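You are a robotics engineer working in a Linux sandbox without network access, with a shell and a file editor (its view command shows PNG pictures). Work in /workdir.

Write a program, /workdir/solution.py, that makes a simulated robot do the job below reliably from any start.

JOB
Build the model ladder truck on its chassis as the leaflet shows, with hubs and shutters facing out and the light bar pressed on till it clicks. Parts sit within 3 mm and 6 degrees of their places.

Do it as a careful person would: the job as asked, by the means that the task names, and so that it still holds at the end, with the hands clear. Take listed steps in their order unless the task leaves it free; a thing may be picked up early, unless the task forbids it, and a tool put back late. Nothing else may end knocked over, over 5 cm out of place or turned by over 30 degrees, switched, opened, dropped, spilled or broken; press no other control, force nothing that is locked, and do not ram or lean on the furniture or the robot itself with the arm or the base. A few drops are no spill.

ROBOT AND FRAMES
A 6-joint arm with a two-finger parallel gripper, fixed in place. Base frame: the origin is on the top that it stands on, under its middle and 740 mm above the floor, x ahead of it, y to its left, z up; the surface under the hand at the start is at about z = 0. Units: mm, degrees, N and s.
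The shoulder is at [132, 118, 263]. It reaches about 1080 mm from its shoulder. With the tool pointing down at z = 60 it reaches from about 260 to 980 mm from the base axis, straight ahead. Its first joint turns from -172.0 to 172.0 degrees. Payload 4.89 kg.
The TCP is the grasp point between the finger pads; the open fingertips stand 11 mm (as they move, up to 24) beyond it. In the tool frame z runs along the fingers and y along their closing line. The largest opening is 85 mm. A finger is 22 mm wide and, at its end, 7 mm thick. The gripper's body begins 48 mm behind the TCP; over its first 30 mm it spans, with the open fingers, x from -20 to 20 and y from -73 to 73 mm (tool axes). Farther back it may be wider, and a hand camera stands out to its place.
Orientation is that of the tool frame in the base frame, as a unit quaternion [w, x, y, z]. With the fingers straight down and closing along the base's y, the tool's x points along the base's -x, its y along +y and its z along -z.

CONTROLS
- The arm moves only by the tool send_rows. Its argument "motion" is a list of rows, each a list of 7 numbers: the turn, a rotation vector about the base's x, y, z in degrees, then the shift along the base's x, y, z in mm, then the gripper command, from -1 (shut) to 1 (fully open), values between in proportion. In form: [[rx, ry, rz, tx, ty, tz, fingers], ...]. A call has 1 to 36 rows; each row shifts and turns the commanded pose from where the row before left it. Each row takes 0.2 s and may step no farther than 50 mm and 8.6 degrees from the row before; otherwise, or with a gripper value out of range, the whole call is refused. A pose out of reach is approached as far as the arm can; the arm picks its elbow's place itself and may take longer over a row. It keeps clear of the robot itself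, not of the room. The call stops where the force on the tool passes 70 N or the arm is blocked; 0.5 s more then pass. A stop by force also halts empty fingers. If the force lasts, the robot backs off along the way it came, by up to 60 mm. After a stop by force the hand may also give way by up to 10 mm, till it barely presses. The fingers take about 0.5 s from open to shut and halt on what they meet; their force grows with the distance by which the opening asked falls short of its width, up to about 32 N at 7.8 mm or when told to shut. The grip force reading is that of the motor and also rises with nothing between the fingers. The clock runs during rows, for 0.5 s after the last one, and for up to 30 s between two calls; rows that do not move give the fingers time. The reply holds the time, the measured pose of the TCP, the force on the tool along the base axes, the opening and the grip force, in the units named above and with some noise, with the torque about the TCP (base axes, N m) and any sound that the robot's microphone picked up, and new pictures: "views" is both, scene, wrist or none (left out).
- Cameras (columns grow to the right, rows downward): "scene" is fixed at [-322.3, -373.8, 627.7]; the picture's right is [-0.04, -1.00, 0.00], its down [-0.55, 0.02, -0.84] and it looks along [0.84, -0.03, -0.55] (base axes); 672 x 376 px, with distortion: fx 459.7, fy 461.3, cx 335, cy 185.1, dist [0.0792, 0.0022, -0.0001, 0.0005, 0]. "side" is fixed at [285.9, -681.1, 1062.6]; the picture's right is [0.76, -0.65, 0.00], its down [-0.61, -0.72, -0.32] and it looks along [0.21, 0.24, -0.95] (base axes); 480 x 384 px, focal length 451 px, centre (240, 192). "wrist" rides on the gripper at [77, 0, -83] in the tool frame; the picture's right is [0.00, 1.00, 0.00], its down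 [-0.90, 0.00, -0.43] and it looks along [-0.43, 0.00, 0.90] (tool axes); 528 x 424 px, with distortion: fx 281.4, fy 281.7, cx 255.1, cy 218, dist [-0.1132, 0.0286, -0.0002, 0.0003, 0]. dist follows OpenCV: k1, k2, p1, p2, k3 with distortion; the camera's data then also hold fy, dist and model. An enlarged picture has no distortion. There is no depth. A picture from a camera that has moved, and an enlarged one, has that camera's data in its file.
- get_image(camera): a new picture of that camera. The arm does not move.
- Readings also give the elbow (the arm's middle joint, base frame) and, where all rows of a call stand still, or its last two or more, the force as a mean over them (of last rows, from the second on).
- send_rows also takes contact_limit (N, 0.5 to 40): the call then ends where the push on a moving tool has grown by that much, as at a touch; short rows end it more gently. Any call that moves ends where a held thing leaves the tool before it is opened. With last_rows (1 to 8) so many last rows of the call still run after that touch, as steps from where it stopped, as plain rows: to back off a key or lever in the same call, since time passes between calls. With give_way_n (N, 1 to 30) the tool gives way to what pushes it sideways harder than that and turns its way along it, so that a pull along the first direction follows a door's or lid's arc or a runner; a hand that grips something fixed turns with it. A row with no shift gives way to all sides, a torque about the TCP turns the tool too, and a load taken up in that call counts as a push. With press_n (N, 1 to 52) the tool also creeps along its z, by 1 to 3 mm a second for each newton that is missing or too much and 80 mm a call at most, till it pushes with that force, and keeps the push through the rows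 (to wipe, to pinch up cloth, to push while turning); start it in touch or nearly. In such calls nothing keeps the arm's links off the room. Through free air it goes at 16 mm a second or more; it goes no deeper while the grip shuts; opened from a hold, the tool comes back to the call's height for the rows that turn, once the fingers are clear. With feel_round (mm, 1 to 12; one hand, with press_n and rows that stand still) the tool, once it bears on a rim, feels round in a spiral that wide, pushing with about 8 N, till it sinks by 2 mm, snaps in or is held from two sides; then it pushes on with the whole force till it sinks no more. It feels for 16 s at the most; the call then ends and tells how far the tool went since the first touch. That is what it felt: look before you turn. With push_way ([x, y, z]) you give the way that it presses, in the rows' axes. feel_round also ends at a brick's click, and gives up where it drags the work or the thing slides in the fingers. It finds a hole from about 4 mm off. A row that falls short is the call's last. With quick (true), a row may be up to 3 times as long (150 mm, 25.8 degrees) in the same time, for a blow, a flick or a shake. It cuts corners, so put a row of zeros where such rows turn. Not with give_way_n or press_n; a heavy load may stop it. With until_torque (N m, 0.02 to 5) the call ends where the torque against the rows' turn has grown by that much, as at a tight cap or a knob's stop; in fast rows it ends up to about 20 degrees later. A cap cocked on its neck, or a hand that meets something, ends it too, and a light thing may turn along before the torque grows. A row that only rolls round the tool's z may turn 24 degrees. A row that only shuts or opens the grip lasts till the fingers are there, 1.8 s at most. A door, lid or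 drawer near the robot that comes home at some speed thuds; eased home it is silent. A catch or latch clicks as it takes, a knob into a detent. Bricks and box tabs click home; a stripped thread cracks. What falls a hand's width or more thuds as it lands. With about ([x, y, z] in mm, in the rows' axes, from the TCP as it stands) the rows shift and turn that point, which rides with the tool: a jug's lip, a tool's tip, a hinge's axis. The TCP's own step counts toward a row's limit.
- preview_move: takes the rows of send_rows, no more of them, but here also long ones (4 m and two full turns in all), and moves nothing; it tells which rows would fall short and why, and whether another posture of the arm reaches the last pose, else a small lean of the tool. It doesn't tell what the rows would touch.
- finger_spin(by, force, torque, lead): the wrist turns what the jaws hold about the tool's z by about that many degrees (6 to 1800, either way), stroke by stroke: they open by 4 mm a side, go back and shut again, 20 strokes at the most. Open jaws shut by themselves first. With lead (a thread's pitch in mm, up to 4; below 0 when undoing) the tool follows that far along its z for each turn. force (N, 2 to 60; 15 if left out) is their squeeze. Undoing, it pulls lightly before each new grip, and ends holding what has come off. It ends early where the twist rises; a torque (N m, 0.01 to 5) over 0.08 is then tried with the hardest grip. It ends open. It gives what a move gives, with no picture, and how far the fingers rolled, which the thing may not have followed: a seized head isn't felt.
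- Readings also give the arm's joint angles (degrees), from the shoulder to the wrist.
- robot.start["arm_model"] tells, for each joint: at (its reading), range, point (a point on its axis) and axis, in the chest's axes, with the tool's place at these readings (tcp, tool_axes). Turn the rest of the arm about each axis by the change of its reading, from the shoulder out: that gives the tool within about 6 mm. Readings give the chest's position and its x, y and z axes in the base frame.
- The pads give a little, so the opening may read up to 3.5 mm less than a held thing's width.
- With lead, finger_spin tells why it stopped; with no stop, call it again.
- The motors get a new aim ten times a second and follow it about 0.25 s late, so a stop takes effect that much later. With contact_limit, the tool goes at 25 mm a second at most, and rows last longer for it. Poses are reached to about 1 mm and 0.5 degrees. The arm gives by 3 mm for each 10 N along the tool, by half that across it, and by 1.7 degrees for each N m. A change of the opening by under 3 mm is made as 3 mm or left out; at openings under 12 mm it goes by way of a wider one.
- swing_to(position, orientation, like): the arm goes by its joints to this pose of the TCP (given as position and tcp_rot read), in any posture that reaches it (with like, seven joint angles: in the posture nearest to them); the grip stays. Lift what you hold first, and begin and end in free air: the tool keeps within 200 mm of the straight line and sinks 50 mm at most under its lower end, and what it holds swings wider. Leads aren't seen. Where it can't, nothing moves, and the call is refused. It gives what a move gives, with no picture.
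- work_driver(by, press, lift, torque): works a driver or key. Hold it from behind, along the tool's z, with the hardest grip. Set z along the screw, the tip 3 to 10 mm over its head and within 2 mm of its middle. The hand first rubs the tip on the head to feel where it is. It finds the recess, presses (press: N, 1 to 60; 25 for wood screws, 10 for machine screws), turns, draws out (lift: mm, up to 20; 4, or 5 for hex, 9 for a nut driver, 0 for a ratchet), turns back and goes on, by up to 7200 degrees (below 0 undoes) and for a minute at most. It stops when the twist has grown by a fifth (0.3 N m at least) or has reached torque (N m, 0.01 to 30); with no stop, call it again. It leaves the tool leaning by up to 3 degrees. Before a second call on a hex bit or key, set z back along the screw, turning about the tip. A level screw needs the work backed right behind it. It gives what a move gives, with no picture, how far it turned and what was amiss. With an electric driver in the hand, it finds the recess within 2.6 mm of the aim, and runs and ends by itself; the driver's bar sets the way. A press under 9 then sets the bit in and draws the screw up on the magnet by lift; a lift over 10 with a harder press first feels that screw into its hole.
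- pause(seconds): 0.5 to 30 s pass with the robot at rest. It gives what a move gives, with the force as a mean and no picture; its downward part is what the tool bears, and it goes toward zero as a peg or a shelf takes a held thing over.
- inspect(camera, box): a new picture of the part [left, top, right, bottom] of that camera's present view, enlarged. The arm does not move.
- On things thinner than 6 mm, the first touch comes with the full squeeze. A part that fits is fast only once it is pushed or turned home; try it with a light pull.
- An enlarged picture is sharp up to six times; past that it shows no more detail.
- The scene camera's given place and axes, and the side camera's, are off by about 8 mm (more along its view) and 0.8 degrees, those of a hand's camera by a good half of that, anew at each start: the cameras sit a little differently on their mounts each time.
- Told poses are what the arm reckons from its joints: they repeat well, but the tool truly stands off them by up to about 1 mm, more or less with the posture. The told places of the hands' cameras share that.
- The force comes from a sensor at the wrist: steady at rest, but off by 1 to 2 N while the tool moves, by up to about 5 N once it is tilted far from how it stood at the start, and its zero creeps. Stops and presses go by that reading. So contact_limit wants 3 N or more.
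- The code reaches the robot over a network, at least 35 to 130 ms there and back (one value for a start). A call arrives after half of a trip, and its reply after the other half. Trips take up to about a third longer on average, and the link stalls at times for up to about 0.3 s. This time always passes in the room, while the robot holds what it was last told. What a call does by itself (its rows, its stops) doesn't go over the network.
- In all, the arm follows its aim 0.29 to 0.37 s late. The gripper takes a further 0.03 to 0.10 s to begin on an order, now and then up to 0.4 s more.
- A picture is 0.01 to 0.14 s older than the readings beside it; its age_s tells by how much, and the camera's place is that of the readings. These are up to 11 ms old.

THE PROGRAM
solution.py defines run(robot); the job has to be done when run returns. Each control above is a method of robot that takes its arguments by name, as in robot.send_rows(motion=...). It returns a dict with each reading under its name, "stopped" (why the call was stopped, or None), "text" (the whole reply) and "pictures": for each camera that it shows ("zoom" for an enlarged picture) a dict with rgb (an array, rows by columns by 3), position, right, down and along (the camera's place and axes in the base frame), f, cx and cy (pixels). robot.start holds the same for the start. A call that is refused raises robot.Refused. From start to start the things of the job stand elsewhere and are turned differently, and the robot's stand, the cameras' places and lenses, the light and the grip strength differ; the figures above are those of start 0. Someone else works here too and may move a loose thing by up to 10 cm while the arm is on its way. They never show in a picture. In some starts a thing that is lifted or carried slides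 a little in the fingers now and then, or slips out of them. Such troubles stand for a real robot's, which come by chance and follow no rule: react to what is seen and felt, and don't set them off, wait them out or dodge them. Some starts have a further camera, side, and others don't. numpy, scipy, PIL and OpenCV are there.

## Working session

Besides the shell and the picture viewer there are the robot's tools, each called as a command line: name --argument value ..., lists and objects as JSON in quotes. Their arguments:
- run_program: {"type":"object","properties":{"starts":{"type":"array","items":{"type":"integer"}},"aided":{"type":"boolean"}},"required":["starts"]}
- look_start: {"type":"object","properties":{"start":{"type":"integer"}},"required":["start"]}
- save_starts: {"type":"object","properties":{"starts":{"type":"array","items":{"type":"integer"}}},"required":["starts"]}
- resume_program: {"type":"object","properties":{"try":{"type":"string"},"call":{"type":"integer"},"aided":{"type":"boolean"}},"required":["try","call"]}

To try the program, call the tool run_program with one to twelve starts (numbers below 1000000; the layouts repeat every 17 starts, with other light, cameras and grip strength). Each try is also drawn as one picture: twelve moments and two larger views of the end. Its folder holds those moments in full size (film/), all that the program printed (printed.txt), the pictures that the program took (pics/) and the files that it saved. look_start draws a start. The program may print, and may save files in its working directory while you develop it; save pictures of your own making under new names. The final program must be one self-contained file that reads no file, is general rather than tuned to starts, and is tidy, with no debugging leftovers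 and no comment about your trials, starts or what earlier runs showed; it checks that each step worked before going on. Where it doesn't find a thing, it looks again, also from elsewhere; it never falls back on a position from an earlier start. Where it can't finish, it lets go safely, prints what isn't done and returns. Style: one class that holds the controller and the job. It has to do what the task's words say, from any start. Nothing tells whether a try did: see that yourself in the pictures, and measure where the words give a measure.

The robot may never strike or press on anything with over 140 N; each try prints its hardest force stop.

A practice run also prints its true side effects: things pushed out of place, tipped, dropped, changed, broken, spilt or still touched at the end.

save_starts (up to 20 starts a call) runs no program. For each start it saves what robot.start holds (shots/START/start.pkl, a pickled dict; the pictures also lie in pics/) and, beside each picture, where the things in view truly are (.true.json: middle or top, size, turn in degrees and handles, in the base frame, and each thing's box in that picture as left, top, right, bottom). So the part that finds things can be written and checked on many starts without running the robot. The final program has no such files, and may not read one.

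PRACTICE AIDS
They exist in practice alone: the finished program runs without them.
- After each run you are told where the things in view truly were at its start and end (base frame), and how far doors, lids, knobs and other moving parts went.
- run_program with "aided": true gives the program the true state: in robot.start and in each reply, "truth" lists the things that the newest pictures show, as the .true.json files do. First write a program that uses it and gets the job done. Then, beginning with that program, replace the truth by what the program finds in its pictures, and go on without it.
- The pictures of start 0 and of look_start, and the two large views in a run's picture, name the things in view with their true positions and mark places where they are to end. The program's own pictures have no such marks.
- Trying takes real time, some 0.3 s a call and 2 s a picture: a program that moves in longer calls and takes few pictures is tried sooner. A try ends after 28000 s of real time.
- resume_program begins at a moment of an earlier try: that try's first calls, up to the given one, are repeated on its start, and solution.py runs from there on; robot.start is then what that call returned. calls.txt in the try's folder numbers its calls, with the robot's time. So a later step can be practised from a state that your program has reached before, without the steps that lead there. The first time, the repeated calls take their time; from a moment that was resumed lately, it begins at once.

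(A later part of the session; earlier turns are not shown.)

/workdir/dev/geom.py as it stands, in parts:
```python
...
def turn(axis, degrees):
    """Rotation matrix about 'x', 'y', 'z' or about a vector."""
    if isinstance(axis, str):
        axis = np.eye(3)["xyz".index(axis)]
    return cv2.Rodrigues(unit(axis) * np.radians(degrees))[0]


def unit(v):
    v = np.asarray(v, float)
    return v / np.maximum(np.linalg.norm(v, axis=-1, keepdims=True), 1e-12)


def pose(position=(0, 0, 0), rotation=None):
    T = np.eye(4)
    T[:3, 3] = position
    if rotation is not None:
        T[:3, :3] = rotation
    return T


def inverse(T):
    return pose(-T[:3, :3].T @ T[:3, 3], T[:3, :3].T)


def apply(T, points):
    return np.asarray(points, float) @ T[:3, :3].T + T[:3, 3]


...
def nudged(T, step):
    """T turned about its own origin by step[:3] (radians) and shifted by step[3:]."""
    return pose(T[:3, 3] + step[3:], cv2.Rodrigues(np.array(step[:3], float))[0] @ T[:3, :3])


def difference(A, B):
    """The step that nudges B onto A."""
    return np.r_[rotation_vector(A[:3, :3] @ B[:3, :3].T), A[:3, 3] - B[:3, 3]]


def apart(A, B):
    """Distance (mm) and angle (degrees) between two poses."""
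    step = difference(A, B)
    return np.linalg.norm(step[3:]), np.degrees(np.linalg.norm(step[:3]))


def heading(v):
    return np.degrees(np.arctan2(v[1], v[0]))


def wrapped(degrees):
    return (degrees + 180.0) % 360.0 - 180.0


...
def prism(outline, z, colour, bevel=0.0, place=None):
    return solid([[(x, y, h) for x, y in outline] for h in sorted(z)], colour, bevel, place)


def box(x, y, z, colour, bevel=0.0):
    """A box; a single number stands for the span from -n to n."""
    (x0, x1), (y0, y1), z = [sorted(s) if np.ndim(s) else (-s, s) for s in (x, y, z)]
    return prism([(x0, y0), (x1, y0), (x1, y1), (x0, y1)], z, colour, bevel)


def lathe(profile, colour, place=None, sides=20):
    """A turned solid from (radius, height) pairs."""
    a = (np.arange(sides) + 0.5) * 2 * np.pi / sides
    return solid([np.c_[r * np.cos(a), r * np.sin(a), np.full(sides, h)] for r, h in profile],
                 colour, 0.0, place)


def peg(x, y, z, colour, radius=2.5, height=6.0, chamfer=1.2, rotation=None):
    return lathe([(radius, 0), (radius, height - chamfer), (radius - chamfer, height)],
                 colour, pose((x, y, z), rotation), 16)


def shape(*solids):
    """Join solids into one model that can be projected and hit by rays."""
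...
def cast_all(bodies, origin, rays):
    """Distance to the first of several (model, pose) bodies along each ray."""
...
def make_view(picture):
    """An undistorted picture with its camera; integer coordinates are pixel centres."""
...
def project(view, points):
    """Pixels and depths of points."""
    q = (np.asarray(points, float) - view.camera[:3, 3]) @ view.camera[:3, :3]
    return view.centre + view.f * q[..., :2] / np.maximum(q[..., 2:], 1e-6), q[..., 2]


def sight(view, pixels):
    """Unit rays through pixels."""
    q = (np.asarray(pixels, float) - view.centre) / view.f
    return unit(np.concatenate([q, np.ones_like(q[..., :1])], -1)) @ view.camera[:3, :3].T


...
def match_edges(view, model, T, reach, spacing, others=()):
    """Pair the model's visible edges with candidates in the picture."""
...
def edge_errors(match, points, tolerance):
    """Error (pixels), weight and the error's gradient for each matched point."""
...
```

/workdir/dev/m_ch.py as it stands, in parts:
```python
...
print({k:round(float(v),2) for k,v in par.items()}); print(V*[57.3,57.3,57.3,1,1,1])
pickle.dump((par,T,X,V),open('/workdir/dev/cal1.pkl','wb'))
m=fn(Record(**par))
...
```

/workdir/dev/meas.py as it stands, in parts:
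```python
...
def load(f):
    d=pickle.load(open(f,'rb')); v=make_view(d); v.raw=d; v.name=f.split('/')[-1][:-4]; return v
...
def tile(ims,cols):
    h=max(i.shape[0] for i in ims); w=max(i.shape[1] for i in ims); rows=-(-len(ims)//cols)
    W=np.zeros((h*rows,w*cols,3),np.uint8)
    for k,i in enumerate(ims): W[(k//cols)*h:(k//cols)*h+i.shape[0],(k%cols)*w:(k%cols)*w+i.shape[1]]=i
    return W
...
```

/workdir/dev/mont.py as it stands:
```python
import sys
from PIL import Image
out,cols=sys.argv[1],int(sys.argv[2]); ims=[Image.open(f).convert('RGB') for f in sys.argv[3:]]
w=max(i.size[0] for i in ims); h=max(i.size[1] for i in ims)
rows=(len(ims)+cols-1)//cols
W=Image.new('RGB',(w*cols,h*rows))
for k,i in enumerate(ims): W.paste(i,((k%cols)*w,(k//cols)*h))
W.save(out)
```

```bash
cd /workdir
cat > dev/kit.py <<'E'
from geom import *


# ---------------------------------------------------------------- the kit
# Each part has its origin in the middle of its underside; mounted, its x points to the truck's rear.

BLACK, SILVER, WHITE, RED, BLUE, YELLOW, TAN, GREY, GREEN = range(9)
SIDES = (1, -1)
FRONT_AXLE, REAR_AXLE = -72.0, 52.0


def spans(*extents):
    return np.array([sorted(s) if np.ndim(s) else (-s, s) for s in extents], float)


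def blocks(*extents):
    """Boxes for clearance checks; the rows of each are its middle, half size and three axes."""
    limits = [spans(*e) for e in extents]
    return np.array([np.vstack([s.mean(1), np.ptp(s, axis=1) / 2, np.eye(3)]) for s in limits])


def kind(model, extents, holds=(), alike=(), **details):
    """A kind of part: its looks, its bulk, the pairs of faces to hold it by, the turns that leave it alike."""
    record = Record(model=model, bulk=blocks(*extents), alike=[np.eye(4), *alike],
                    holds=[Record(axis="xyz".index(axis), patch=spans(*patch)) for axis, *patch in holds],
                    entry=6.0, way=np.array([0.0, 0.0, -1.0]), let_go=0.0, mistakes=[])
    vars(record).update(details)
    return record


def about(axis, *angles, point=(0, 0, 0)):
    return [pose(point - turn(axis, a) @ point, turn(axis, a)) for a in angles]


def chassis_kind():
    base, frame, nose = (145, 55, (0, 14)), ((-102, 110), 17, (23.5, 44)), ((-121, -100), 17, (23.5, 30))
    outriggers = [((x - 9, x + 9), (17 * k, 29 * k), (28, 44)) for x in (5, 99) for k in SIDES]
    pegs = [(x, 0, 44) for x in (-88, -56, 17, 87)]
    pegs += [(x, y * k, z) for x, y, z in [(-24, 10, 44), (5, 22.3, 44), (99, 22.3, 44), (-112, 11, 30)] for k in SIDES]
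    axles = [(x, k) for x in (FRONT_AXLE, REAR_AXLE) for k in SIDES]
    model = shape(box(*base, GREY, 0.5), box(145, (-49.8, -46.6), (14, 14.05), YELLOW),
                  box(145, (46.6, 49.8), (14, 14.05), WHITE),
                  *[box(*e, BLACK, 0.5) for e in [frame, nose, *outriggers]], *[peg(*p, SILVER) for p in pegs],
                  *[peg(x, 17 * k, 29, SILVER, height=10.6, rotation=turn("x", -90 * k)) for x, k in axles])
    studs = [((x - 2.5, x + 2.5), (y - 2.5, y + 2.5), (z, z + 6)) for x, y, z in pegs]
    stubs = [((x - 2.5, x + 2.5), (17 * k, 27.6 * k), (26.5, 31.5)) for x, k in axles]
    return kind(model, [base, frame, nose, *outriggers, *studs, *stubs], mistakes=about("z", 180))


def wheel_kind():
    axle = pose((0, 0, 14), turn("x", 90))
    model = shape(lathe([(12.7, -6.5), (14, -5.2), (14, 5.2), (12.7, 6.5)], BLACK, axle, 32),
                  lathe([(9, 6.5), (9, 6.6)], SILVER, axle), lathe([(3.8, 6.6), (3.8, 7)], SILVER, axle))
    return kind(model, [(14, 6.5, (0, 28))], [("x", 14, 5.2, (9, 19))],
                about("y", *range(15, 360, 15), point=np.array([0, 0, 14])),
                mistakes=about("z", 180), way=np.array([0.0, 1.0, 0.0]), entry=10.0)


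def cradle_kind():
    walls = [(17.3, (7.2 * k, 12.15 * k), (0, 5.8)) for k in SIDES]
    walls += [((12.3 * k, 17.3 * k), 12.15, (0, 5.8)) for k in SIDES]
    return kind(shape(*[box(*e, TAN) for e in walls]), [(17.3, 12.15, (0, 5.8))], alike=about("z", 180))


def bumper_kind():
    outline = [(9, -29), (9, 29), (-4, 29), (-9, 23), (-9, -23), (-4, -29)]
    model = shape(prism(outline, (0, 12), SILVER, 0.3), peg(0, -20, 12, SILVER, 2.0, chamfer=1.1))
    return kind(model, [(9, 29, (0, 12)), (2, (-22, -18), (12, 18))],
                [("y", (-4, 9), 29, (0, 12)), ("x", 9, 23, (0, 12))], mistakes=about("z", 180))


def floor_kind():
    plate, step, dash = (30, 29, (0, 3)), (26.5, 25.3, (3, 8.6)), ((-24, -19), 22, (8.6, 20.2))
    seats = [e for x in (0.3, 22.2) for e in [((x - 14, x), 21, (8.6, 14.6)), ((x - 4, x), 21, (14.6, 29))]]
    model = shape(box(*plate, GREY, 0.3), box(*step, GREY, 0.7), box(*dash, BLACK, 1.0),
                  *[box(*e, TAN, 1.0) for e in seats])
    return kind(model, [plate, step, dash, ((-13.7, 22.2), 21, (8.6, 29))],
                [("y", *step), ("x", *step), ("y", *plate)], mistakes=about("z", 90, 180, 270))


def shell_kind():
    walls = [((27.1, 30), 29, (0, 38)), ((-30, -27.1), 29, (0, 18.7)), ((-30, -27.1), 29, (33, 38))]
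    for k in SIDES:
        y = (26.1 * k, 29 * k)
        walls += [(30, y, (0, 18.7)), (30, y, (33, 38)), ((-30, -27.1), (25 * k, 29 * k), (0, 38))]
        walls += [(x, y, (0, 38)) for x in [(-30, -24.2), (-1, 3.8), (24.2, 30)]]
    model = shape(*[box(*e, RED) for e in walls], box((-30.3, -30), 14, (1.3, 14.5), SILVER),
                  *[box(29.8, (29 * k, 29.05 * k), (1.8, 5), WHITE) for k in SIDES])
    body = (30, 29, (0, 38))
    return kind(model, [body], [("y", *body), ("x", *body)], mistakes=about("z", 90, 180, 270))


def bell_kind():
    profile = [(8.7, 0), (8.7, 1), (6.2, 5), (5.6, 8.4), (5.6, 12.8), (3.7, 16.3)]
    model = shape(*[lathe(profile[i:i + 2], YELLOW) for i in range(5)], lathe([(1.85, 16.3), (1.85, 18.3)], YELLOW))
    return kind(model, [(8.7, 8.7, (0, 6.5)), (5.6, 5.6, (6.5, 18.3))], [("y", 5, 5.6, (7, 14))],
                about("z", *range(15, 360, 15)))


def roof_kind():
    plug, slab = (26.5, 25.4, (0, 6)), (30, 29, (6, 12))
    model = shape(box(*plug, WHITE, 0.5), box(*slab, WHITE, 2.0), *[peg(-18, 14 * k, 12, WHITE) for k in SIDES])
    return kind(model, [plug, slab, ((-20.5, -15.5), 16.5, (12, 18))], [("y", *slab), ("x", *slab)],
                mistakes=about("z", 90, 180, 270))


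def house_kind():
    body = (16, 29, (0, 36))
    model = shape(box(*body, SILVER, 0.3), *[peg(0, 9 * k, 36, SILVER, chamfer=1.1) for k in SIDES],
                  *[box(14, (29 * k, 29.05 * k), (2, 34), BLACK) for k in SIDES])
    return kind(model, [body, (2.5, 11.5, (36, 42))], [("y", *body), ("x", *body)], about("z", 180))


def tank_kind():
    body = (58, 15, (0, 28))
    model = shape(box(*body, BLUE, 0.3), *[peg(35 * k, 0, 28, BLUE, chamfer=1.1) for k in SIDES])
    return kind(model, [body, *[((32.5 * k, 37.5 * k), 2.5, (28, 34)) for k in SIDES]],
                [("y", *body), ("z", *body)], about("z", 180))


def locker_kind():
    body = (58, 6.7, (0, 28))
    model = shape(box(*body, RED, 0.3), *[box((x - 18, x + 18), (-6.9, -6.7), (2, 26), SILVER) for x in (-38, 0, 38)])
    return kind(model, [body], [("y", *body), ("z", *body)], mistakes=about("z", 180), let_go=4.5)


def deck_kind():
    body = (58, 29, (0, 9))
    model = shape(box(*body, SILVER, 0.3), peg(32, 0, 9, SILVER, 4.0, chamfer=1.1))
    return kind(model, [body, ((28, 36), 4, (9, 15))], [("y", *body)], mistakes=about("z", 180))


def rest_kind():
    ears = [(6.5, (14.5 * k, 18 * k), (19, 27)) for k in SIDES]
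    model = shape(box(6.5, 18, (0, 19), BLACK, 0.5), *[box(*e, BLACK, 0.7) for e in ears])
    return kind(model, [(6.5, 18, (0, 19)), *ears], [("y", 6.5, 18, (0, 27)), ("x", 6.5, 18, (0, 19))], about("z", 180))


def pivot_kind():
    solids = [lathe([(21, 0), (21, 8)], YELLOW, sides=32), box(12, 18, (8, 17.8), YELLOW, 0.6)]
    for k in SIDES:
        solids.append(box(12, (14.5 * k, 18 * k), (17.8, 20), YELLOW, 0.3))
        for j in SIDES:
            outline = [(2.5 * j, 17.8), (12 * j, 17.8), (12 * j, 29.7), (3.7 * j, 29.7), (2.5 * j, 27.7)][::j]
            solids.append(prism(outline, (14.5 * k, 18 * k), YELLOW, 0.5, pose(rotation=turn("x", 90))))
    upright = (12, 18, (8, 29.7))
    return kind(shape(*solids), [(21, 21, (0, 8)), upright], [("y", *upright), ("x", *upright)], about("z", 180))


def lower_ladder_kind():
    body = (84.3, 13.65, (0, 9.3))
    solids = [box(84.3, (10.75 * k, 13.65 * k), (0, 9.3), WHITE, 0.4) for k in SIDES]
    solids += [box((81.2 * k, 84.3 * k), 13.65, (0, 9.3), WHITE, 0.4) for k in SIDES]
    solids += [box((x - 1.5, x + 1.5), 10.75, (0, 2), WHITE) for x in np.linspace(-70, 70, 12)]
    solids += [lathe([(2, 0), (2, 5)], SILVER, pose((72.2, 13.65 * k, 4.6), turn("x", -90 * k)), 12) for k in SIDES]
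    return kind(shape(*solids), [body, ((70.2, 74.2), 18.6, (2.6, 6.6))], [("y", *body), ("z", *body)],
                mistakes=about("z", 180), entry=12.0)


def upper_ladder_kind():
    body = (80.3, 10.05, (0, 14.2))
    solids = [box(80.3, (7.65 * k, 10.05 * k), (0, 14.2), SILVER, 0.4) for k in SIDES]
    solids += [box((x - 1.35, x + 1.35), 7.65, (0, 1.8), SILVER) for x in np.linspace(-79, 79, 13)]
    return kind(shape(*solids), [body], [("y", *body), ("z", *body)], about("z", 180), entry=9.0)


def bar_kind():
    body = (6.4, 24, (0, 13))
    model = shape(box(6.4, 24, (0, 8.2), BLACK, 0.4), box(6.4, 6, (8.2, 13), WHITE, 1.2),
                  *[box(6.4, (6 * k, 24 * k), (8.2, 13), RED, 1.2) for k in SIDES])
    return kind(model, [body], [("y", *body), ("x", *body)], about("z", 180))


KIT = {"chassis": chassis_kind(), "cradle": cradle_kind(), "wheel": wheel_kind(), "bumper": bumper_kind(),
       "cab floor": floor_kind(), "bell": bell_kind(), "cab shell": shell_kind(), "cab roof": roof_kind(),
       "pump house": house_kind(), "tank": tank_kind(), "locker": locker_kind(), "deck": deck_kind(),
       "ladder rest": rest_kind(), "pivot": pivot_kind(), "lower ladder": lower_ladder_kind(),
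       "light bar": bar_kind(), "upper ladder": upper_ladder_kind()}

# The leaflet's steps in their order: the part, its place on the chassis and its turn about the vertical.
STEPS = [("wheel", (FRONT_AXLE, -24, 15), 0), ("wheel", (REAR_AXLE, -24, 15), 0),
         ("wheel", (FRONT_AXLE, 24, 15), 180), ("wheel", (REAR_AXLE, 24, 15), 180),
         ("bumper", (-112, 0, 30), 0), ("cab floor", (-72, 0, 44), 0),
         ("bell", (-112, -20, 42), 0), ("cab shell", (-72, 0, 47), 0), ("cab roof", (-72, 0, 79), 0),
         ("pump house", (-24, 0, 44), 0), ("tank", (52, 0, 44), 0),
         ("locker", (52, 22.3, 44), 180), ("locker", (52, -22.3, 44), 0), ("deck", (52, 0, 72), 0),
         ("ladder rest", (-24, 0, 80), 0), ("pivot", (84, 0, 81), 0), ("lower ladder", (11.8, 0, 99), 0),
         ("light bar", (-90, 0, 91), 0), ("upper ladder", (11.8, 0, 101), 0)]

MAT_SIZE = np.array([760.0, 330.0, 9.0])
E
cat > dev/arm.py <<'E'
from kit import *


# ---------------------------------------------------------------- the arm and its hand

DOWN = np.diag([-1.0, 1.0, -1.0])
FULL_OPENING = 85.0
BASE_AXIS, SHOULDER_HEIGHT, ARM_OFFSET = np.array([60.0, 0.0, 0.0]), 263.0, 134.0
ARM_LENGTH, WRIST_LINK, TOOL_LENGTH, ROLL_LIMIT = 817.0, 100.0, 242.0, 173.0
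FINGER_ROWS = 250


def tip_reach(opening):
    """How far the fingertips stand beyond the TCP."""
    return np.interp(opening, [0, 14, 30, 44, 58, 70, 85], [24.2, 24.4, 23.6, 22.1, 19.6, 16.3, 11.1])


def posture(T):
    """Reach to spare (mm), first and last joint angle (degrees) for one tool pose or a stack of them."""
    z = T[..., :3, 2]
    wrist = T[..., :3, 3] - TOOL_LENGTH * z - BASE_AXIS
    radius = np.hypot(wrist[..., 0], wrist[..., 1])
    swing = np.arctan2(wrist[..., 1], wrist[..., 0]) - np.arcsin(ARM_OFFSET / np.maximum(radius, ARM_OFFSET))
    forward = np.stack([np.cos(swing), np.sin(swing), np.zeros_like(swing)], -1)
    link = unit(np.cross(z, np.cross([0, 0, 1], forward)))
    joint = wrist - WRIST_LINK * link
    out = np.sum(joint * forward, -1)
    spare = np.minimum(ARM_LENGTH - np.hypot(out, joint[..., 2] - SHOULDER_HEIGHT), 3 * (out - 150))
    roll = np.arctan2(np.sum(np.cross(-link, T[..., :3, 0]) * z, -1), np.sum(-link * T[..., :3, 0], -1))
    return spare, np.degrees(swing), np.degrees(roll)


def reachable(T, spare=4.0):
    left, _, roll = posture(T)
    return (left > spare) & (np.abs(roll) < ROLL_LIMIT)


def lean_and_yaw(T):
    """The tool's lean (a rotation vector) and its yaw, counted on as the wrist joint does."""
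    axis = np.cross([0, 0, -1], T[:3, 2])
    lean = unit(axis) * np.arctan2(np.linalg.norm(axis), -T[2, 2])
    yaw = heading(cv2.Rodrigues(lean)[0].T @ -T[:3, 0])
    _, swing, roll = posture(T)
    return lean, swing - roll + wrapped(yaw - swing + roll)


def between(A, B, step, angle):
    """Poses from A to B, both included, along a straight line and within the wrist's range."""
    (lean_a, yaw_a), (lean_b, yaw_b) = lean_and_yaw(A), lean_and_yaw(B)
    turning = abs(yaw_b - yaw_a) + np.degrees(np.linalg.norm(lean_b - lean_a))
    count = int(max(1, np.ceil(apart(A, B)[0] / step), np.ceil(turning / angle)))
    return np.array([pose(A[:3, 3] + s * (B[:3, 3] - A[:3, 3]), cv2.Rodrigues(lean_a + s * (lean_b - lean_a))[0]
                          @ turn("z", yaw_a + s * (yaw_b - yaw_a)) @ DOWN) for s in np.linspace(0, 1, count + 1)])


def finger_extents(opening, margin=0.0):
    inner, tip = opening / 2 - margin, tip_reach(opening) + margin
    return [(half + margin, (k * inner, k * (opening / 2 + thick + margin)), (tip - high, tip - low))
            for k in SIDES for half, thick, low, high in [(11, 7.5, 0, 20), (11, 13, 20, 37), (17, 32, 37, 62)]]


def hand_bulk(opening):
    """The fingers, gripper body, camera and wrist, in the tool frame."""
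    return blocks(*finger_extents(opening), (20, 73, (-78, tip_reach(opening) - 60)), (38, 45, (-150, -70)),
                  ((30, 100), 18, (-115, -76)), ((-58, -30), 20, (-105, -60)), (55, 55, (-300, -150)))


def finger_shape(opening):
    return shape(*[box(*e, BLACK) for e in finger_extents(opening, 0.8)])


# ---------------------------------------------------------------- clearances

def moved(T, boxes):
    """Boxes carried by a pose, or by each of a stack of poses."""
    result = boxes @ np.swapaxes(T[..., None, :3, :3], -1, -2)
    result[..., 0, :] += T[..., None, :3, 3]
    result[..., 1, :] = boxes[..., 1, :]
    return result


def box_gaps(a, b):
    """Separation of paired boxes, negative where they overlap."""
    R = a[:, 2:] @ np.swapaxes(b[:, 2:], 1, 2)
    t = np.einsum("nij,nj->ni", a[:, 2:], b[:, 0] - a[:, 0])
    edges = np.cross(np.eye(3)[:, None], np.swapaxes(R, 1, 2)[:, None]).reshape(-1, 9, 3)
    axes = np.concatenate([np.broadcast_to(np.eye(3), R.shape), np.swapaxes(R, 1, 2), edges], 1)
    length = np.linalg.norm(axes, axis=2)
    gap = (np.abs(axes @ t[..., None]) - np.abs(axes) @ a[:, 1, :, None] - np.abs(axes @ R) @ b[:, 1, :, None])[..., 0]
    return np.where(length > 0.05, gap / np.maximum(length, 0.05), -np.inf).max(1)


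def clearance(boxes, obstacles, enough=20.0):
    """The least gap, up to 'enough', between each set of boxes in a stack and the obstacles."""
    flat = boxes.reshape(-1, 5, 3)
    least = np.full(len(flat), float(enough))
    radius = np.linalg.norm(flat[:, 1], axis=1)
    for obstacle in obstacles:
        outside = np.maximum(np.abs((flat[:, 0] - obstacle[0]) @ obstacle[2:].T) - obstacle[1], 0)
        near = np.flatnonzero(np.linalg.norm(outside, axis=1) - radius < least)
        if len(near):
            least[near] = np.minimum(least[near], box_gaps(flat[near], np.broadcast_to(obstacle, (len(near), 5, 3))))
    return least.reshape(boxes.shape[:-2]).min(-1)


def raised(T, height):
    result = np.array(T)
    result[..., 2, 3] += height
    return result
E
cat > /tmp/a.py <<'E'
import sys; sys.path.insert(0,'dev')
from arm import *
import pickle,time
for i in (0,4,6,11):
    s=pickle.load(open(f'shots/{i}/start.pkl','rb')); q=s['tcp_rot']; T=pose(s['position'],Rotation.from_quat(q[1:]+q[:1]).as_matrix())
    print(posture(T),s['joint angles'],lean_and_yaw(T))
a=blocks((1,1,1)); b=moved(pose((5,0,0),turn('z',45)),blocks((1,1,1)))
print(clearance(a,b),box_gaps(a,b))
T=np.array([pose((x,0,40),DOWN) for x in np.linspace(-200,200,2000)])
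t=time.time(); c=clearance(moved(T,hand_bulk(40)),KIT['chassis'].bulk); print(c[::200],time.time()-t)
for x in (200,260,280,980,990): print(x,posture(pose((x,0,60),DOWN)))
E
python /tmp/a.py
```

```text
(np.float64(315.13542738500865), np.float64(-31.388050755897996), np.float64(-31.388050755897996)) [-31.4, 6.6, 0.0, 104.3, 110.9, 90.0, -31.4] (array([0., 0., 0.]), np.float64(0.0))
(np.float64(300.6560025609458), np.float64(-95.35377662364701), np.float64(-95.35377662364701)) [-95.4, 6.4, 0.0, 101.7, 108.1, 90.0, -95.3] (array([0., 0., 0.]), np.float64(0.0))
(np.float64(323.8640696103023), np.float64(-12.007399062279987), np.float64(-11.892807541450983)) [-12.0, -16.4, 0.0, 121.6, 105.1, 90.0, -11.9] (array([0., 0., 0.]), np.float64(-0.11459152082900381))
(np.float64(329.4417456025984), np.float64(-102.8823709148366), np.float64(-102.88234600970223)) [-102.9, 5.6, 0.0, 106.8, 112.5, 90.0, -102.9] (array([-0.002,  0.   , -0.   ]), np.float64(-1.4210854715202004e-14))
2.585786437626905 [2.58578644]
[20.          3.97998999  3.         -5.56003002  3.         -9.
 -1.62006003 -1.14007004  1.16008004  4.18009005] 0.08368396759033203
200 (np.float64(-628.3611904037203), np.float64(-73.16501932677791), np.float64(-73.16501932677791))
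260 (np.float64(-304.58334112878083), np.float64(-42.067064802495175), np.float64(-42.067064802495175))
280 (np.float64(-226.55372768544817), np.float64(-37.523798762286305), np.float64(-37.523798762286305))
980 (np.float64(5.872881893828094), np.float64(-8.375046952006194), np.float64(-8.375046952006192))
990 (np.float64(-4.222186173312593), np.float64(-8.284356307960172), np.float64(-8.284356307960172))
```

```bash
cd /workdir; sed -i 's/3 \* (out - 150))/out - 70)/' dev/arm.py
cat > dev/fit.py <<'E'
from arm import *


def spread(tilt, yaw, across, height):
    """How far a pose may be off: degrees about and millimetres along the horizontal and the vertical."""
    return np.r_[np.radians([tilt, tilt, yaw]), across, across, height]


def scale(view, point):
    """Pixels per millimetre at a point."""
    return view.f / max(project(view, point)[1], 20.0)


def matches_for(views, model, T, tolerance, others):
    found = []
    for view in views:
        pixels = max(0.7, tolerance * scale(view, apply(T, model.middle)))
        match = match_edges(view, model, T, int(2.5 * pixels + 2), 6, others)
        match.tolerance, match.floor = pixels, max(pixels, 0.5 * scale(view, apply(T, model.middle)))
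        if len(match.local):
            found.append(match)
    return found


def fit(views, model, T, doubt, tolerances, others=(), expected=None):
    """Move the model from T onto the edges in the views; 'doubt' is the spread about the expected pose."""
    expected = T if expected is None else expected
    for tolerance in tolerances:
        matches = matches_for(views, model, T, tolerance, others)
        for _ in range(4):
            H, b = np.diag(doubt ** -2.0), difference(expected, T) / doubt ** 2
            for match in matches:
                points = apply(T, match.local)
                error, weight, gradient = edge_errors(match, points, match.tolerance)
                J = np.c_[np.cross(points - T[:3, 3], gradient), gradient]
                weight = weight / (4 * match.floor ** 2)
                H, b = H + J.T @ (J * weight[:, None]), b + J.T @ (weight * error)
            T = nudged(T, np.linalg.solve(H, b))
    weights = np.concatenate([[]] + [edge_errors(m, apply(T, m.local), m.tolerance)[1] for m in matches])
    return Record(pose=T, doubt=np.sqrt(np.diag(np.linalg.inv(H))), count=len(weights),
                  support=weights.sum() / (len(weights) + 5))


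def calibrate(stations, model, T):
    """The camera's true place on its mount, and the model's pose, from groups of views taken round it."""
    mount, wobble = np.eye(4), np.zeros((len(stations), 6))
    doubt = np.r_[spread(0.3, 5, 20, 10), spread(0.6, 0.6, 5, 6), np.tile(spread(0.03, 0.03, 0.3, 0.3), len(stations))]
    first = T
    for tolerance in (8, 6, 4, 3, 2, 1.4, 1, 0.7, 0.5, 0.35):
        groups = [matches_for(views, model, T, tolerance, ()) for views in stations]
        for _ in range(3):
            H = np.diag(doubt ** -2.0)
            b = -np.r_[difference(T, first), difference(mount, np.eye(4)), wobble.ravel()] / doubt ** 2
            for k, matches in enumerate(groups):
                for match in matches:
                    points, camera = apply(T, match.local), match.view.camera
                    error, weight, gradient = edge_errors(match, points, match.tolerance)
                    own = -np.c_[np.cross(points - camera[:3, 3], gradient), gradient]
                    J = np.zeros((len(error), len(doubt)))
                    J[:, :6] = np.c_[np.cross(points - T[:3, 3], gradient), gradient]
                    J[:, 6:12] = np.c_[own[:, :3] @ match.view.told[:3, :3], own[:, 3:] @ match.view.told[:3, :3]]
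                    J[:, 12 + 6 * k:18 + 6 * k] = own
                    weight = weight / (4 * match.tolerance ** 2)
                    H, b = H + J.T @ (J * weight[:, None]), b + J.T @ (weight * error)
            step = np.linalg.solve(H, b)
            T, mount, wobble = nudged(T, step[:6]), nudged(mount, step[6:12]), wobble + step[12:].reshape(-1, 6)
            for views, off in zip(stations, wobble):
                for view in views:
                    view.camera = nudged(view.told @ mount, off)
    return mount, T


def on_level(view, pixels, height):
    """Where the rays through pixels meet a level plane."""
    rays, eye = sight(view, pixels), view.camera[:3, 3]
    return eye + rays * ((height - eye[2]) / np.minimum(rays[..., 2:], -1e-3))


def is_green(rgb):
    r, g, b = np.moveaxis(rgb.astype(np.float32) + 5, -1, 0)
    return (g > 1.15 * r) & (g > 1.03 * b)


def find_mat(views, height, cell):
    """Pose of the green mat's top, with x along its length, or None."""
    count = int(3000 / cell)
    plan = np.zeros((count, count), np.uint8)
    for view in views:
        green = cv2.morphologyEx(is_green(cv2.GaussianBlur(view.rgb, (0, 0), 1)).astype(np.uint8),
                                 cv2.MORPH_OPEN, np.ones((3, 3)))
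        points = on_level(view, np.argwhere(green)[:, ::-1], height)[:, :2]
        cells = (points[np.linalg.norm(points, axis=1) < 1400] / cell + count / 2).astype(int)
        plan[cells[:, 1], cells[:, 0]] = 1
    plan = cv2.morphologyEx(plan, cv2.MORPH_CLOSE, np.ones((3, 3)))
    plan = cv2.morphologyEx(plan, cv2.MORPH_OPEN, np.ones((3, 3)))
    labels = cv2.connectedComponents(cv2.dilate(plan, np.ones((int(120 / cell),) * 2)))[1] * plan
    if not labels.any():
        return None
    cells = np.argwhere(labels == np.bincount(labels[labels > 0]).argmax())[:, ::-1]
    middle, size, angle = cv2.minAreaRect(((cells + 0.5 - count / 2) * cell).astype(np.float32))
    angle += 90 * (size[1] > size[0])
    angle += 180 * (abs(wrapped(angle - heading(middle))) > 90)
    return pose((*middle, height), turn("z", angle))
E
cat > /tmp/a.py <<'E'
import sys; sys.path.insert(0,'dev')
from fit import *
import pickle,json
np.set_printoptions(precision=1,suppress=True,linewidth=200)
for i in range(17):
    s=pickle.load(open(f'shots/{i}/start.pkl','rb'))
    ch=[t for c in s['pictures'] for t in json.load(open(f'shots/{i}/pics/000_{c}.true.json'))['things'] if 'chassis' in t['name']][0]
    C=pose((*ch['centre'][:2],9),turn('z',ch['yaw']))
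    o=[]
    for cams in (['scene'],['scene','wrist'],['scene','wrist','side']):
        M=inverse(C)@find_mat([make_view(s['pictures'][c]) for c in cams],9,8); o.append(np.r_[M[:2,3],heading(M[:3,0])])
    print(i,*o)
E
python /tmp/a.py; python dev/mont.py /tmp/m1.png 2 shots/11/pics/000_scene.png shots/3/pics/000_scene.png
```

```text
0 [ -14.2 -103.     0.7] [ -2.8 -84.9  -0. ] [ -2.8 -84.9  -0. ]
1 [-11.3 -82.   -0. ] [ -8.5 -82.   -0. ] [ -8.5 -82.   -0. ]
2 [ -1.4 -63.6  -0. ] [ -1.4 -63.6  -0. ] [ -1.4 -69.3  -0. ]
3 [ -3.5 -79.1  -0.6] [ -4.2 -77.8  -0. ] [ -4.2 -83.4  -0. ]
4 [  26.2 -104.4    1.6] [ 11.3 -96.2  -0. ] [  2.8 -87.7  -0. ]
5 [ -7.8 -77.1  -0.5] [ -7.8 -77.1  -0. ] [  0.7 -77.1  -0. ]
6 [-13.5 -92.3  -1.1] [-14. -90.   0.] [ -6. -86.  -0.]
7 [-26.2 -82.7  -0. ] [-26.2 -82.7  -0. ] [-26.2 -82.7  -0. ]
8 [ -8.3 -76.   -1.1] [ -3.5 -77.1  -0. ] [ -3.5 -77.1  -0. ]
9 [ 11.3 -99.   -0. ] [  5.7 -90.5  -0. ] [  5.7 -87.7  -0. ]
10 [  4.9 -82.7  -0. ] [  2.1 -82.7  -0. ] [  4.9 -79.9  -0. ]
11 [222.7 -94.   90. ] [ -6.4 -94.   -0. ] [  2.1 -85.6  -0. ]
12 [  7.2 -66.8  -0.6] [  1.4 -76.4  -0. ] [ -1.4 -76.4  -0. ]
13 [ -3.  -71.6  -0.6] [ -2.8 -73.5  -0. ] [  0.  -76.4  -0. ]
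14 [ 21.  -88.4  -0.6] [  6.  -83.2  -0.5] [  3.2 -83.3  -0.6]
15 [  0.7 -77.1  -0. ] [  3.5 -82.7  -0. ] [  3.5 -79.9  -0. ]
16 [ -4.2 -79.2  -0. ] [ -1.4 -79.2  -0. ] [ -1.4 -82.   -0. ]
```

View /tmp/m1.png

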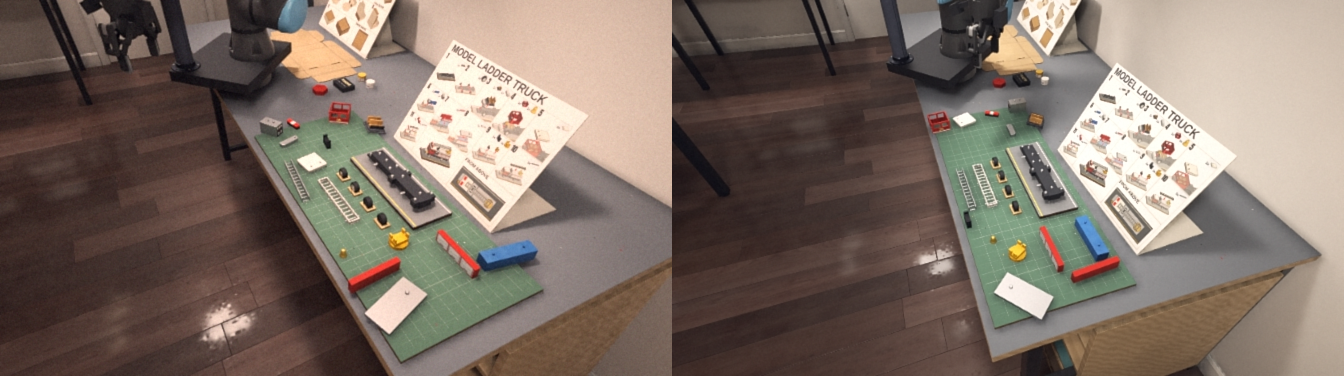

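```bash
cd /workdir; python - <<'E'
import re
s=open('dev/fit.py').read()
s=s.replace("return (g > 1.15 * r) & (g > 1.03 * b)","return (g * g > 1.22 * r * b) & (g > np.maximum(r, b))")
open('dev/fit.py','w').write(s)
E
python /tmp/a.py
cat > dev/motion.py <<'E'
from fit import *


class TruckBuilder:
    """Drives the arm, keeps track of the parts and builds the truck."""

    def __init__(self, robot):
        self.robot = robot
        self.note(robot.start)
        self.grip = float(min(1.0, 2 * self.opening / FULL_OPENING - 1))
        self.told_mount = inverse(self.tool) @ make_view(robot.start["pictures"]["wrist"]).told
        self.mount_error = np.eye(4)
        self.mat = self.chassis = self.held = None
        self.room = np.zeros((0, 5, 3))
        self.pieces = []

    # ------------------------------------------------------------ moving

    def note(self, reply):
        w, x, y, z = reply["tcp_rot"]
        self.tool = pose(reply["position"], Rotation.from_quat([x, y, z, w]).as_matrix())
        self.opening, self.force = reply["opening"], np.array(reply["ft_force"], float)
        return reply

    def follow(self, path, **options):
        """Send the tool through the poses; returns why it was stopped, if it was."""
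        steps = [difference(B, A) for A, B in zip([self.tool, *path], path)]
        rows = [[*np.degrees(s[:3]).tolist(), *s[3:].tolist(), self.grip] for s in steps]
        for first in range(0, len(rows), 36):
            try:
                reply = self.note(self.robot.send_rows(motion=rows[first:first + 36], **options))
            except self.robot.Refused as reason:
                raise RuntimeError(f"a move was refused: {reason}") from None
            if reply["stopped"]:
                return reply["stopped"]
        return None

    def glide(self, goal, step=30.0, **options):
        """Go straight to the goal; it is an error not to get there."""
        self.arrive(self.follow(between(self.tool, goal, step, 6.0)[1:], **options), goal)

    def arrive(self, stopped, goal):
        distance, angle = apart(self.tool, goal)
        if stopped or distance > 6 or angle > 3:
            raise RuntimeError(f"the arm stopped {distance:.0f} mm short: {stopped or 'out of reach'}")

    def settle(self, goal):
        """Take out what a move has left of its error."""
        for _ in range(3):
            self.glide(goal)
            distance, angle = apart(self.tool, goal)
            if distance < 0.2 and angle < 0.15:
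                break

    def obstacles(self, *leave_out):
        things = [p for p in self.pieces if p.pose is not None and not any(p is q for q in (self.held, *leave_out))]
        return np.concatenate([self.room, *[moved(p.pose, p.kind.bulk) for p in things]])

    def load(self):
        """The hand and what it holds, in the tool frame."""
        carried = [moved(self.held.in_hand, self.held.kind.bulk)] if self.held else []
        return np.concatenate([hand_bulk(self.opening), *carried])

    def route(self, goal, margin=14.0):
        """A path to the goal that rises as far as it must to clear everything."""
        line = between(self.tool, goal, 12.0, 4.0)
        load, obstacles = self.load(), self.obstacles()
        lift, todo = np.zeros(len(line)), np.arange(len(line))
        while len(todo) and lift.max() < 320:
            todo = todo[clearance(moved(raised(line[todo], lift[todo]), load), obstacles, margin) < margin]
            lift[todo] += 8.0
        index = np.arange(len(line))
        lift = np.max(lift - 8.0 * np.maximum(np.abs(index[:, None] - index) - 1, 0), axis=1)
        line = raised(line, lift)
        return np.concatenate([between(self.tool, line[0], 12.0, 4.0), line, between(line[-1], goal, 12.0, 4.0)])

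    def travel(self, goal):
        """Go to the goal over everything in the way."""
        fine, path = self.route(goal), [self.tool]
        longest = 26.0 if self.held else 40.0
        for here, ahead in zip(fine, [*fine[1:], None]):
            if ahead is None or np.any(np.greater(apart(path[-1], ahead), (longest, 8.2))):
                path.append(here)
        self.arrive(self.follow(path[1:] + [goal]), goal)

    def set_opening(self, width):
        self.grip = float(np.clip(2 * width / FULL_OPENING - 1, -1, 1))
        self.follow([self.tool] * 2)

    # ------------------------------------------------------------ looking

    def sighted(self, point, camera):
        """Pixel and depth of a point in the wrist camera's full picture."""
        lens = self.robot.start["pictures"]["wrist"]
        q = apply(inverse(camera), point)
        xy = q[:2] / max(q[2], 1.0)
        k1, k2 = lens.get("dist", (0, 0))[:2]
        square = min(xy @ xy, 1.5)
        return np.array([lens["cx"], lens["cy"]]) + lens["f"] * xy * (1 + k1 * square + k2 * square ** 2), q[2]

    def photograph(self, point, radius):
        """An enlarged wrist picture of the surroundings of a point."""
        lens = self.robot.start["pictures"]["wrist"]
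        size = np.array(lens["rgb"].shape[1::-1])
        pixel, depth = self.sighted(point, self.tool @ self.told_mount @ self.mount_error)
        half = size / 2 * np.clip(2 * radius * lens["f"] / max(depth, 50.0) / size[1], 1 / 6, 1)
        middle = np.clip(pixel, half, size - half)
        reply = self.note(self.robot.inspect(camera="wrist", box=np.round([*middle - half, *middle + half]).astype(int).tolist()))
        view = make_view(reply["pictures"]["zoom"])
        view.camera = view.told @ self.mount_error
        view.tool = view.told @ inverse(self.told_mount)
        view.opening = self.opening
        view.blockers = [(finger_shape(self.opening), view.tool)]
        return view

    def standpoint(self, point, yaw, slant, distance):
        """The tool pose from which the camera sees a point at a slant from the vertical, clear of the fingers."""
        def looking(angle):
            return turn("z", yaw) @ [np.sin(np.radians(angle)), 0, -np.cos(np.radians(angle))]
        along, right = looking(slant + 17), turn("z", yaw)[:, 1]
        camera = pose(point - distance * looking(slant), np.c_[right, np.cross(along, right), along])
        return camera @ inverse(self.told_mount @ self.mount_error)

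    def go_look(self, point, yaw, slant, distance, unlike=(), hiders=()):
        """Take the camera to the free standpoint nearest to the one asked for that sees the point."""
        choices = list(itertools.product(range(-180, 180, 15), (0, 15, 30, 45, -15, -30), (1, 1.25, 1.6, 2.1)))
        choices = [(dy, ds, k) for dy, ds, k in choices if 0 <= slant + ds <= 62]
        poses = np.array([self.standpoint(point, yaw + dy, slant + ds, distance * k) for dy, ds, k in choices])
        eyes = (poses @ self.told_mount)[:, :3, 3]
        cost = np.array([abs(dy) / 40 + abs(ds) / 20 + 3 * (k - 1) for dy, ds, k in choices])
        for view in unlike:
            angle = np.degrees(np.arccos(np.clip(unit(eyes - point) @ unit(view.camera[:3, 3] - point), -1, 1)))
            cost += np.maximum(35 - angle, 0) / 5
        cost += 20 * (cast_all(hiders, point, unit(eyes - point)) < np.inf)
        cost[~reachable(poses, 12.0)] = np.inf
        load, obstacles = self.load(), self.obstacles()
        for k in np.argsort(cost)[:np.isfinite(cost).sum()]:
            if clearance(moved(poses[k], load), obstacles, 25.0) >= 25.0:
                self.travel(poses[k])
                return
        raise RuntimeError("there is no place to look from")

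    def survey(self, points, radius=130.0, distance=300.0):
        views = []
        for point in points:
            self.go_look(point, heading(self.mat[:3, 0]), 8, distance)
            views.append(self.photograph(point, radius))
        return views

    def mat_points(self):
        return [apply(self.mat, (x, y * (-1) ** k, 0)) for k, x in enumerate(np.linspace(-375, 375, 7)) for y in (-115, 0, 115)]

    def furnish(self, sides):
        """The table, the mat and the leaflet that leans beside it, as obstacles."""
        length, width, thickness = MAT_SIZE / [2, 2, 1]
        leaflets = [moved(pose((0, (width + 28) * k, -thickness), turn("z", 90 - 90 * k) @ turn("x", -26)),
                          blocks((218, (0, 60), (0, 325)))) for k in sides]
        self.room = moved(self.mat, np.concatenate([blocks((length, width, (-60, 0)), (2000, 2000, (-200, -thickness))), *leaflets]))
E
cat > dev/build.py <<'E'
"""build.py main.py module... -> solution.py"""
import sys,re
out=[]
for k,f in enumerate(sys.argv[1:]):
    s=open('/workdir/dev/'+f+'.py').read()
    if k: s=re.sub(r'\Afrom \w+ import \*\n+','',s)
    cont=s.startswith('class Part')
    if cont: s=s.split('\n',1)[1]
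    out.append(('' if not k else '\n' if cont else '\n\n')+s.strip('\n')+'\n')
open('/workdir/solution.py','w').write(''.join(out))
E
cat > dev/x_survey.py <<'E'
from motion import *
import pickle
def keep(v): return dict(rgb=v.rgb,f=v.f,centre=v.centre,told=v.told,tool=v.tool,opening=v.opening)
def run(robot):
    np.set_printoptions(precision=2,suppress=True,linewidth=200)
    b=TruckBuilder(robot)
    b.mat=find_mat([make_view(p) for p in robot.start['pictures'].values()],9,8)
    b.furnish(SIDES)
    views=b.survey(b.mat_points())
    ch=[t for t in robot.start['truth'] if 'chassis' in t['name']][0]
    C=pose((*ch['centre'][:2],9),turn('z',ch['yaw']))
    b.pieces=[Record(pose=C,kind=KIT['chassis'])]
    st=[]
    for yaw,slant in [(0,10),(-80,10),(-150,25),(0,45),(80,45),(150,10)]:
        b.go_look(apply(C,(0,0,30)),ch['yaw']+yaw,slant,260)
        st.append([b.photograph(apply(C,(x,0,30)),85) for x in (-75,75)])
    X,T=calibrate(st,KIT['chassis'].model,C)
    d=difference(X,np.eye(4)); print(np.degrees(d[:3]),d[3:],difference(T,C),fit(sum(st,[]),KIT['chassis'].model,T,spread(1,1,1,1),[.35]).support)
    pickle.dump(dict(survey=[keep(v) for v in views],cal=[[keep(v) for v in s] for s in st],X=X,T=T,mat=b.mat,truth=robot.start['truth']),open('data.pkl','wb'))
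E
python dev/build.py geom kit arm fit motion x_survey; python -c "import solution"
```

```text
0 [ -14.6 -105.7    0.6] [ -2.8 -84.9  -0. ] [  0.  -84.9  -0. ]
1 [-11.3 -82.   -0. ] [ -8.5 -82.   -0. ] [ -8.5 -82.   -0. ]
2 [ -1.4 -63.6  -0. ] [ -1.4 -63.6  -0. ] [ -1.4 -69.3  -0. ]
3 [ -4.2 -77.8  -0. ] [ -4.2 -77.8  -0. ] [ -4.2 -83.4  -0. ]
4 [  25.7 -101.7    0.7] [ 11.3 -96.2  -0. ] [  2.8 -87.7  -0. ]
5 [ -5.6 -78.3  -0.5] [ -4.9 -77.1  -0. ] [  0.7 -77.1  -0. ]
6 [-13.4 -93.5  -1.4] [-14. -90.   0.] [ -6. -86.  -0.]
7 [-26.2 -82.7  -0. ] [-26.2 -82.7  -0. ] [-26.2 -82.7  -0. ]
8 [ -7.6 -76.   -1.2] [ -5.9 -78.7  -0.5] [ -5.9 -78.7  -0.5]
9 [ 14.1 -99.   -0. ] [  5.7 -87.7  -0. ] [  5.7 -84.9  -0. ]
10 [  7.8 -82.7  -0. ] [  2.1 -79.9  -0. ] [  2.1 -79.9  -0. ]
11 [  7.8 -94.   -0. ] [ -3.5 -88.4  -0. ] [  2.1 -82.7  -0. ]
12 [  7.1 -65.1  -0. ] [  1.4 -76.4  -0. ] [ -1.4 -76.4  -0. ]
13 [ -0.2 -71.6  -0.6] [ -0.2 -77.2  -0.6] [  0.  -76.4  -0. ]
14 [ 20.5 -91.2  -0. ] [  6.4 -82.7  -0. ] [  3.5 -82.7  -0. ]
15 [  0.7 -79.9  -0. ] [  3.5 -82.7  -0. ] [  3.5 -79.9  -0. ]
16 [ -4.2 -79.2  -0. ] [ -1.4 -79.2  -0. ] [ -1.4 -82.   -0. ]
```

run_program --starts '[1]' --aided true

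```text
start 1: the program crashed; ended at 2 s after 2 calls; force stops 0; side effects: none; picture: runs/008_start1/film.png
truly, at the start (base frame, mm): model truck chassis middle [590.0, -358.0, 34.0], turned -45.0 degrees; model wheel middle [450.0, -364.0, 23.0], turned -45.0 degrees; model wheel middle [494.0, -408.0, 23.0], turned -45.0 degrees; model wheel middle [538.0, -452.0, 23.0], turned -45.0 degrees; model wheel middle [582.0, -496.0, 23.0], turned -45.0 degrees; silver bumper middle [447.0, -215.0, 18.0], turned -23.0 degrees; cab floor middle [409.0, -93.0, 24.0], turned -95.0 degrees; red cab shell middle [271.0, -155.0, 28.0], turned -153.0 degrees; white cab roof middle [336.0, -231.0, 18.0], turned 115.0 degrees; silver pump house middle [409.0, -287.0, 30.0], turned -45.0 degrees; blue water tank middle [848.0, -508.0, 26.0], turned -9.0 degrees; red side locker middle [784.0, -586.0, 23.0], turned -33.0 degrees; red side locker middle [712.0, -508.0, 23.0], turned 41.0 degrees; silver top deck middle [667.0, -627.0, 17.0], turned -45.0 degrees; yellow ladder pivot middle [559.0, -623.0, 24.0], turned -4.0 degrees; black ladder rest middle [347.0, -321.0, 22.0], turned -42.0 degrees
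truly, at the end (base frame, mm): model truck chassis middle [590.0, -358.0, 34.0], turned -45.0 degrees; model wheel middle [450.0, -364.0, 23.0], turned -45.0 degrees; model wheel middle [494.0, -408.0, 23.0], turned -45.0 degrees; model wheel middle [538.0, -452.0, 23.0], turned -45.0 degrees; model wheel middle [582.0, -496.0, 23.0], turned -45.0 degrees; silver bumper middle [447.0, -215.0, 18.0], turned -23.0 degrees; cab floor middle [409.0, -93.0, 24.0], turned -95.0 degrees; red cab shell middle [271.0, -155.0, 28.0], turned -153.0 degrees; white cab roof middle [336.0, -231.0, 18.0], turned 115.0 degrees; silver pump house middle [409.0, -287.0, 30.0], turned -45.0 degrees; blue water tank middle [848.0, -508.0, 26.0], turned -9.0 degrees; red side locker middle [784.0, -586.0, 23.0], turned -33.0 degrees; red side locker middle [712.0, -508.0, 23.0], turned 41.0 degrees; silver top deck middle [667.0, -627.0, 17.0], turned -45.0 degrees; yellow ladder pivot middle [559.0, -623.0, 24.0], turned -4.0 degrees; black ladder rest middle [347.0, -321.0, 22.0], turned -42.0 degrees
Traceback (most recent call last):
  File "solution.py", line 872, in run
    views=b.survey(b.mat_points())
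  File "solution.py", line 851, in survey
    views.append(self.photograph(point, radius))
                 ~~~~~~~~~~~~~~~^^^^^^^^^^^^^^^
  File "solution.py", line 812, in photograph
    reply = self.note(self.robot.inspect(camera="wrist", box=np.round([*middle - half, *middle + half]).astype(int).tolist()))
  File "solution.py", line 724, in note
    w, x, y, z = reply["tcp_rot"]
                 ~~~~~^^^^^^^^^^^
KeyError: 'tcp_rot'
```

```bash
cd /workdir; python - <<'E'
s=open('dev/motion.py').read()
s=s.replace('''        reply = self.note(self.robot.inspect(camera="wrist", box=np.round([*middle - half, *middle + half]).astype(int).tolist()))
        view = make_view(reply["pictures"]["zoom"])''','''        frame = np.round([*middle - half, *middle + half]).astype(int).tolist()
        view = make_view(self.robot.inspect(camera="wrist", box=frame)["pictures"]["zoom"])''')
open('dev/motion.py','w').write(s)
E
python dev/build.py geom kit arm fit motion x_survey
```

```text
(no output)
```

run_program --starts '[1]' --aided true

```text
start 1: the program ran to its end; ended at 59 s after 60 calls; force stops 0; side effects: none; picture: runs/009_start1/film.png
truly, at the start (base frame, mm): model truck chassis middle [590.0, -358.0, 34.0], turned -45.0 degrees; model wheel middle [450.0, -364.0, 23.0], turned -45.0 degrees; model wheel middle [494.0, -408.0, 23.0], turned -45.0 degrees; model wheel middle [538.0, -452.0, 23.0], turned -45.0 degrees; model wheel middle [582.0, -496.0, 23.0], turned -45.0 degrees; silver bumper middle [447.0, -215.0, 18.0], turned -23.0 degrees; cab floor middle [409.0, -93.0, 24.0], turned -95.0 degrees; red cab shell middle [271.0, -155.0, 28.0], turned -153.0 degrees; white cab roof middle [336.0, -231.0, 18.0],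 turned 115.0 degrees; silver pump house middle [409.0, -287.0, 30.0], turned -45.0 degrees; blue water tank middle [848.0, -508.0, 26.0], turned -9.0 degrees; red side locker middle [784.0, -586.0, 23.0], turned -33.0 degrees; red side locker middle [712.0, -508.0, 23.0], turned 41.0 degrees; silver top deck middle [667.0, -627.0, 17.0], turned -45.0 degrees; yellow ladder pivot middle [559.0, -623.0, 24.0], turned -4.0 degrees; black ladder rest middle [347.0, -321.0, 22.0], turned -42.0 degrees
truly, at the end (base frame, mm): model truck chassis middle [590.0, -358.0, 34.0], turned -45.0 degrees; model wheel middle [450.0, -364.0, 23.0], turned -45.0 degrees; model wheel middle [494.0, -408.0, 23.0], turned -45.0 degrees; model wheel middle [538.0, -452.0, 23.0], turned -45.0 degrees; model wheel middle [582.0, -496.0, 23.0], turned -45.0 degrees; silver bumper middle [447.0, -215.0, 18.0], turned -23.0 degrees; cab floor middle [409.0, -93.0, 24.0], turned -95.0 degrees; red cab shell middle [271.0, -155.0, 28.0], turned -153.0 degrees; white cab roof middle [336.0, -231.0, 18.0], turned 115.0 degrees; silver pump house middle [409.0, -287.0, 30.0], turned -45.0 degrees; blue water tank middle [848.0, -508.0, 26.0], turned -9.0 degrees; red side locker middle [784.0, -586.0, 23.0], turned -33.0 degrees; red side locker middle [712.0, -508.0, 23.0], turned 41.0 degrees; silver top deck middle [667.0, -627.0, 17.0], turned -45.0 degrees; yellow ladder pivot middle [559.0, -623.0, 24.0], turned -4.0 degrees; black ladder rest middle [347.0, -321.0, 22.0], turned -42.0 degrees
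[-0.09 -0.19  0.48] [-0.2   0.47  6.69] [-0.   -0.   -0.   -0.64  0.77 -0.44] 0.7854969964240806
```

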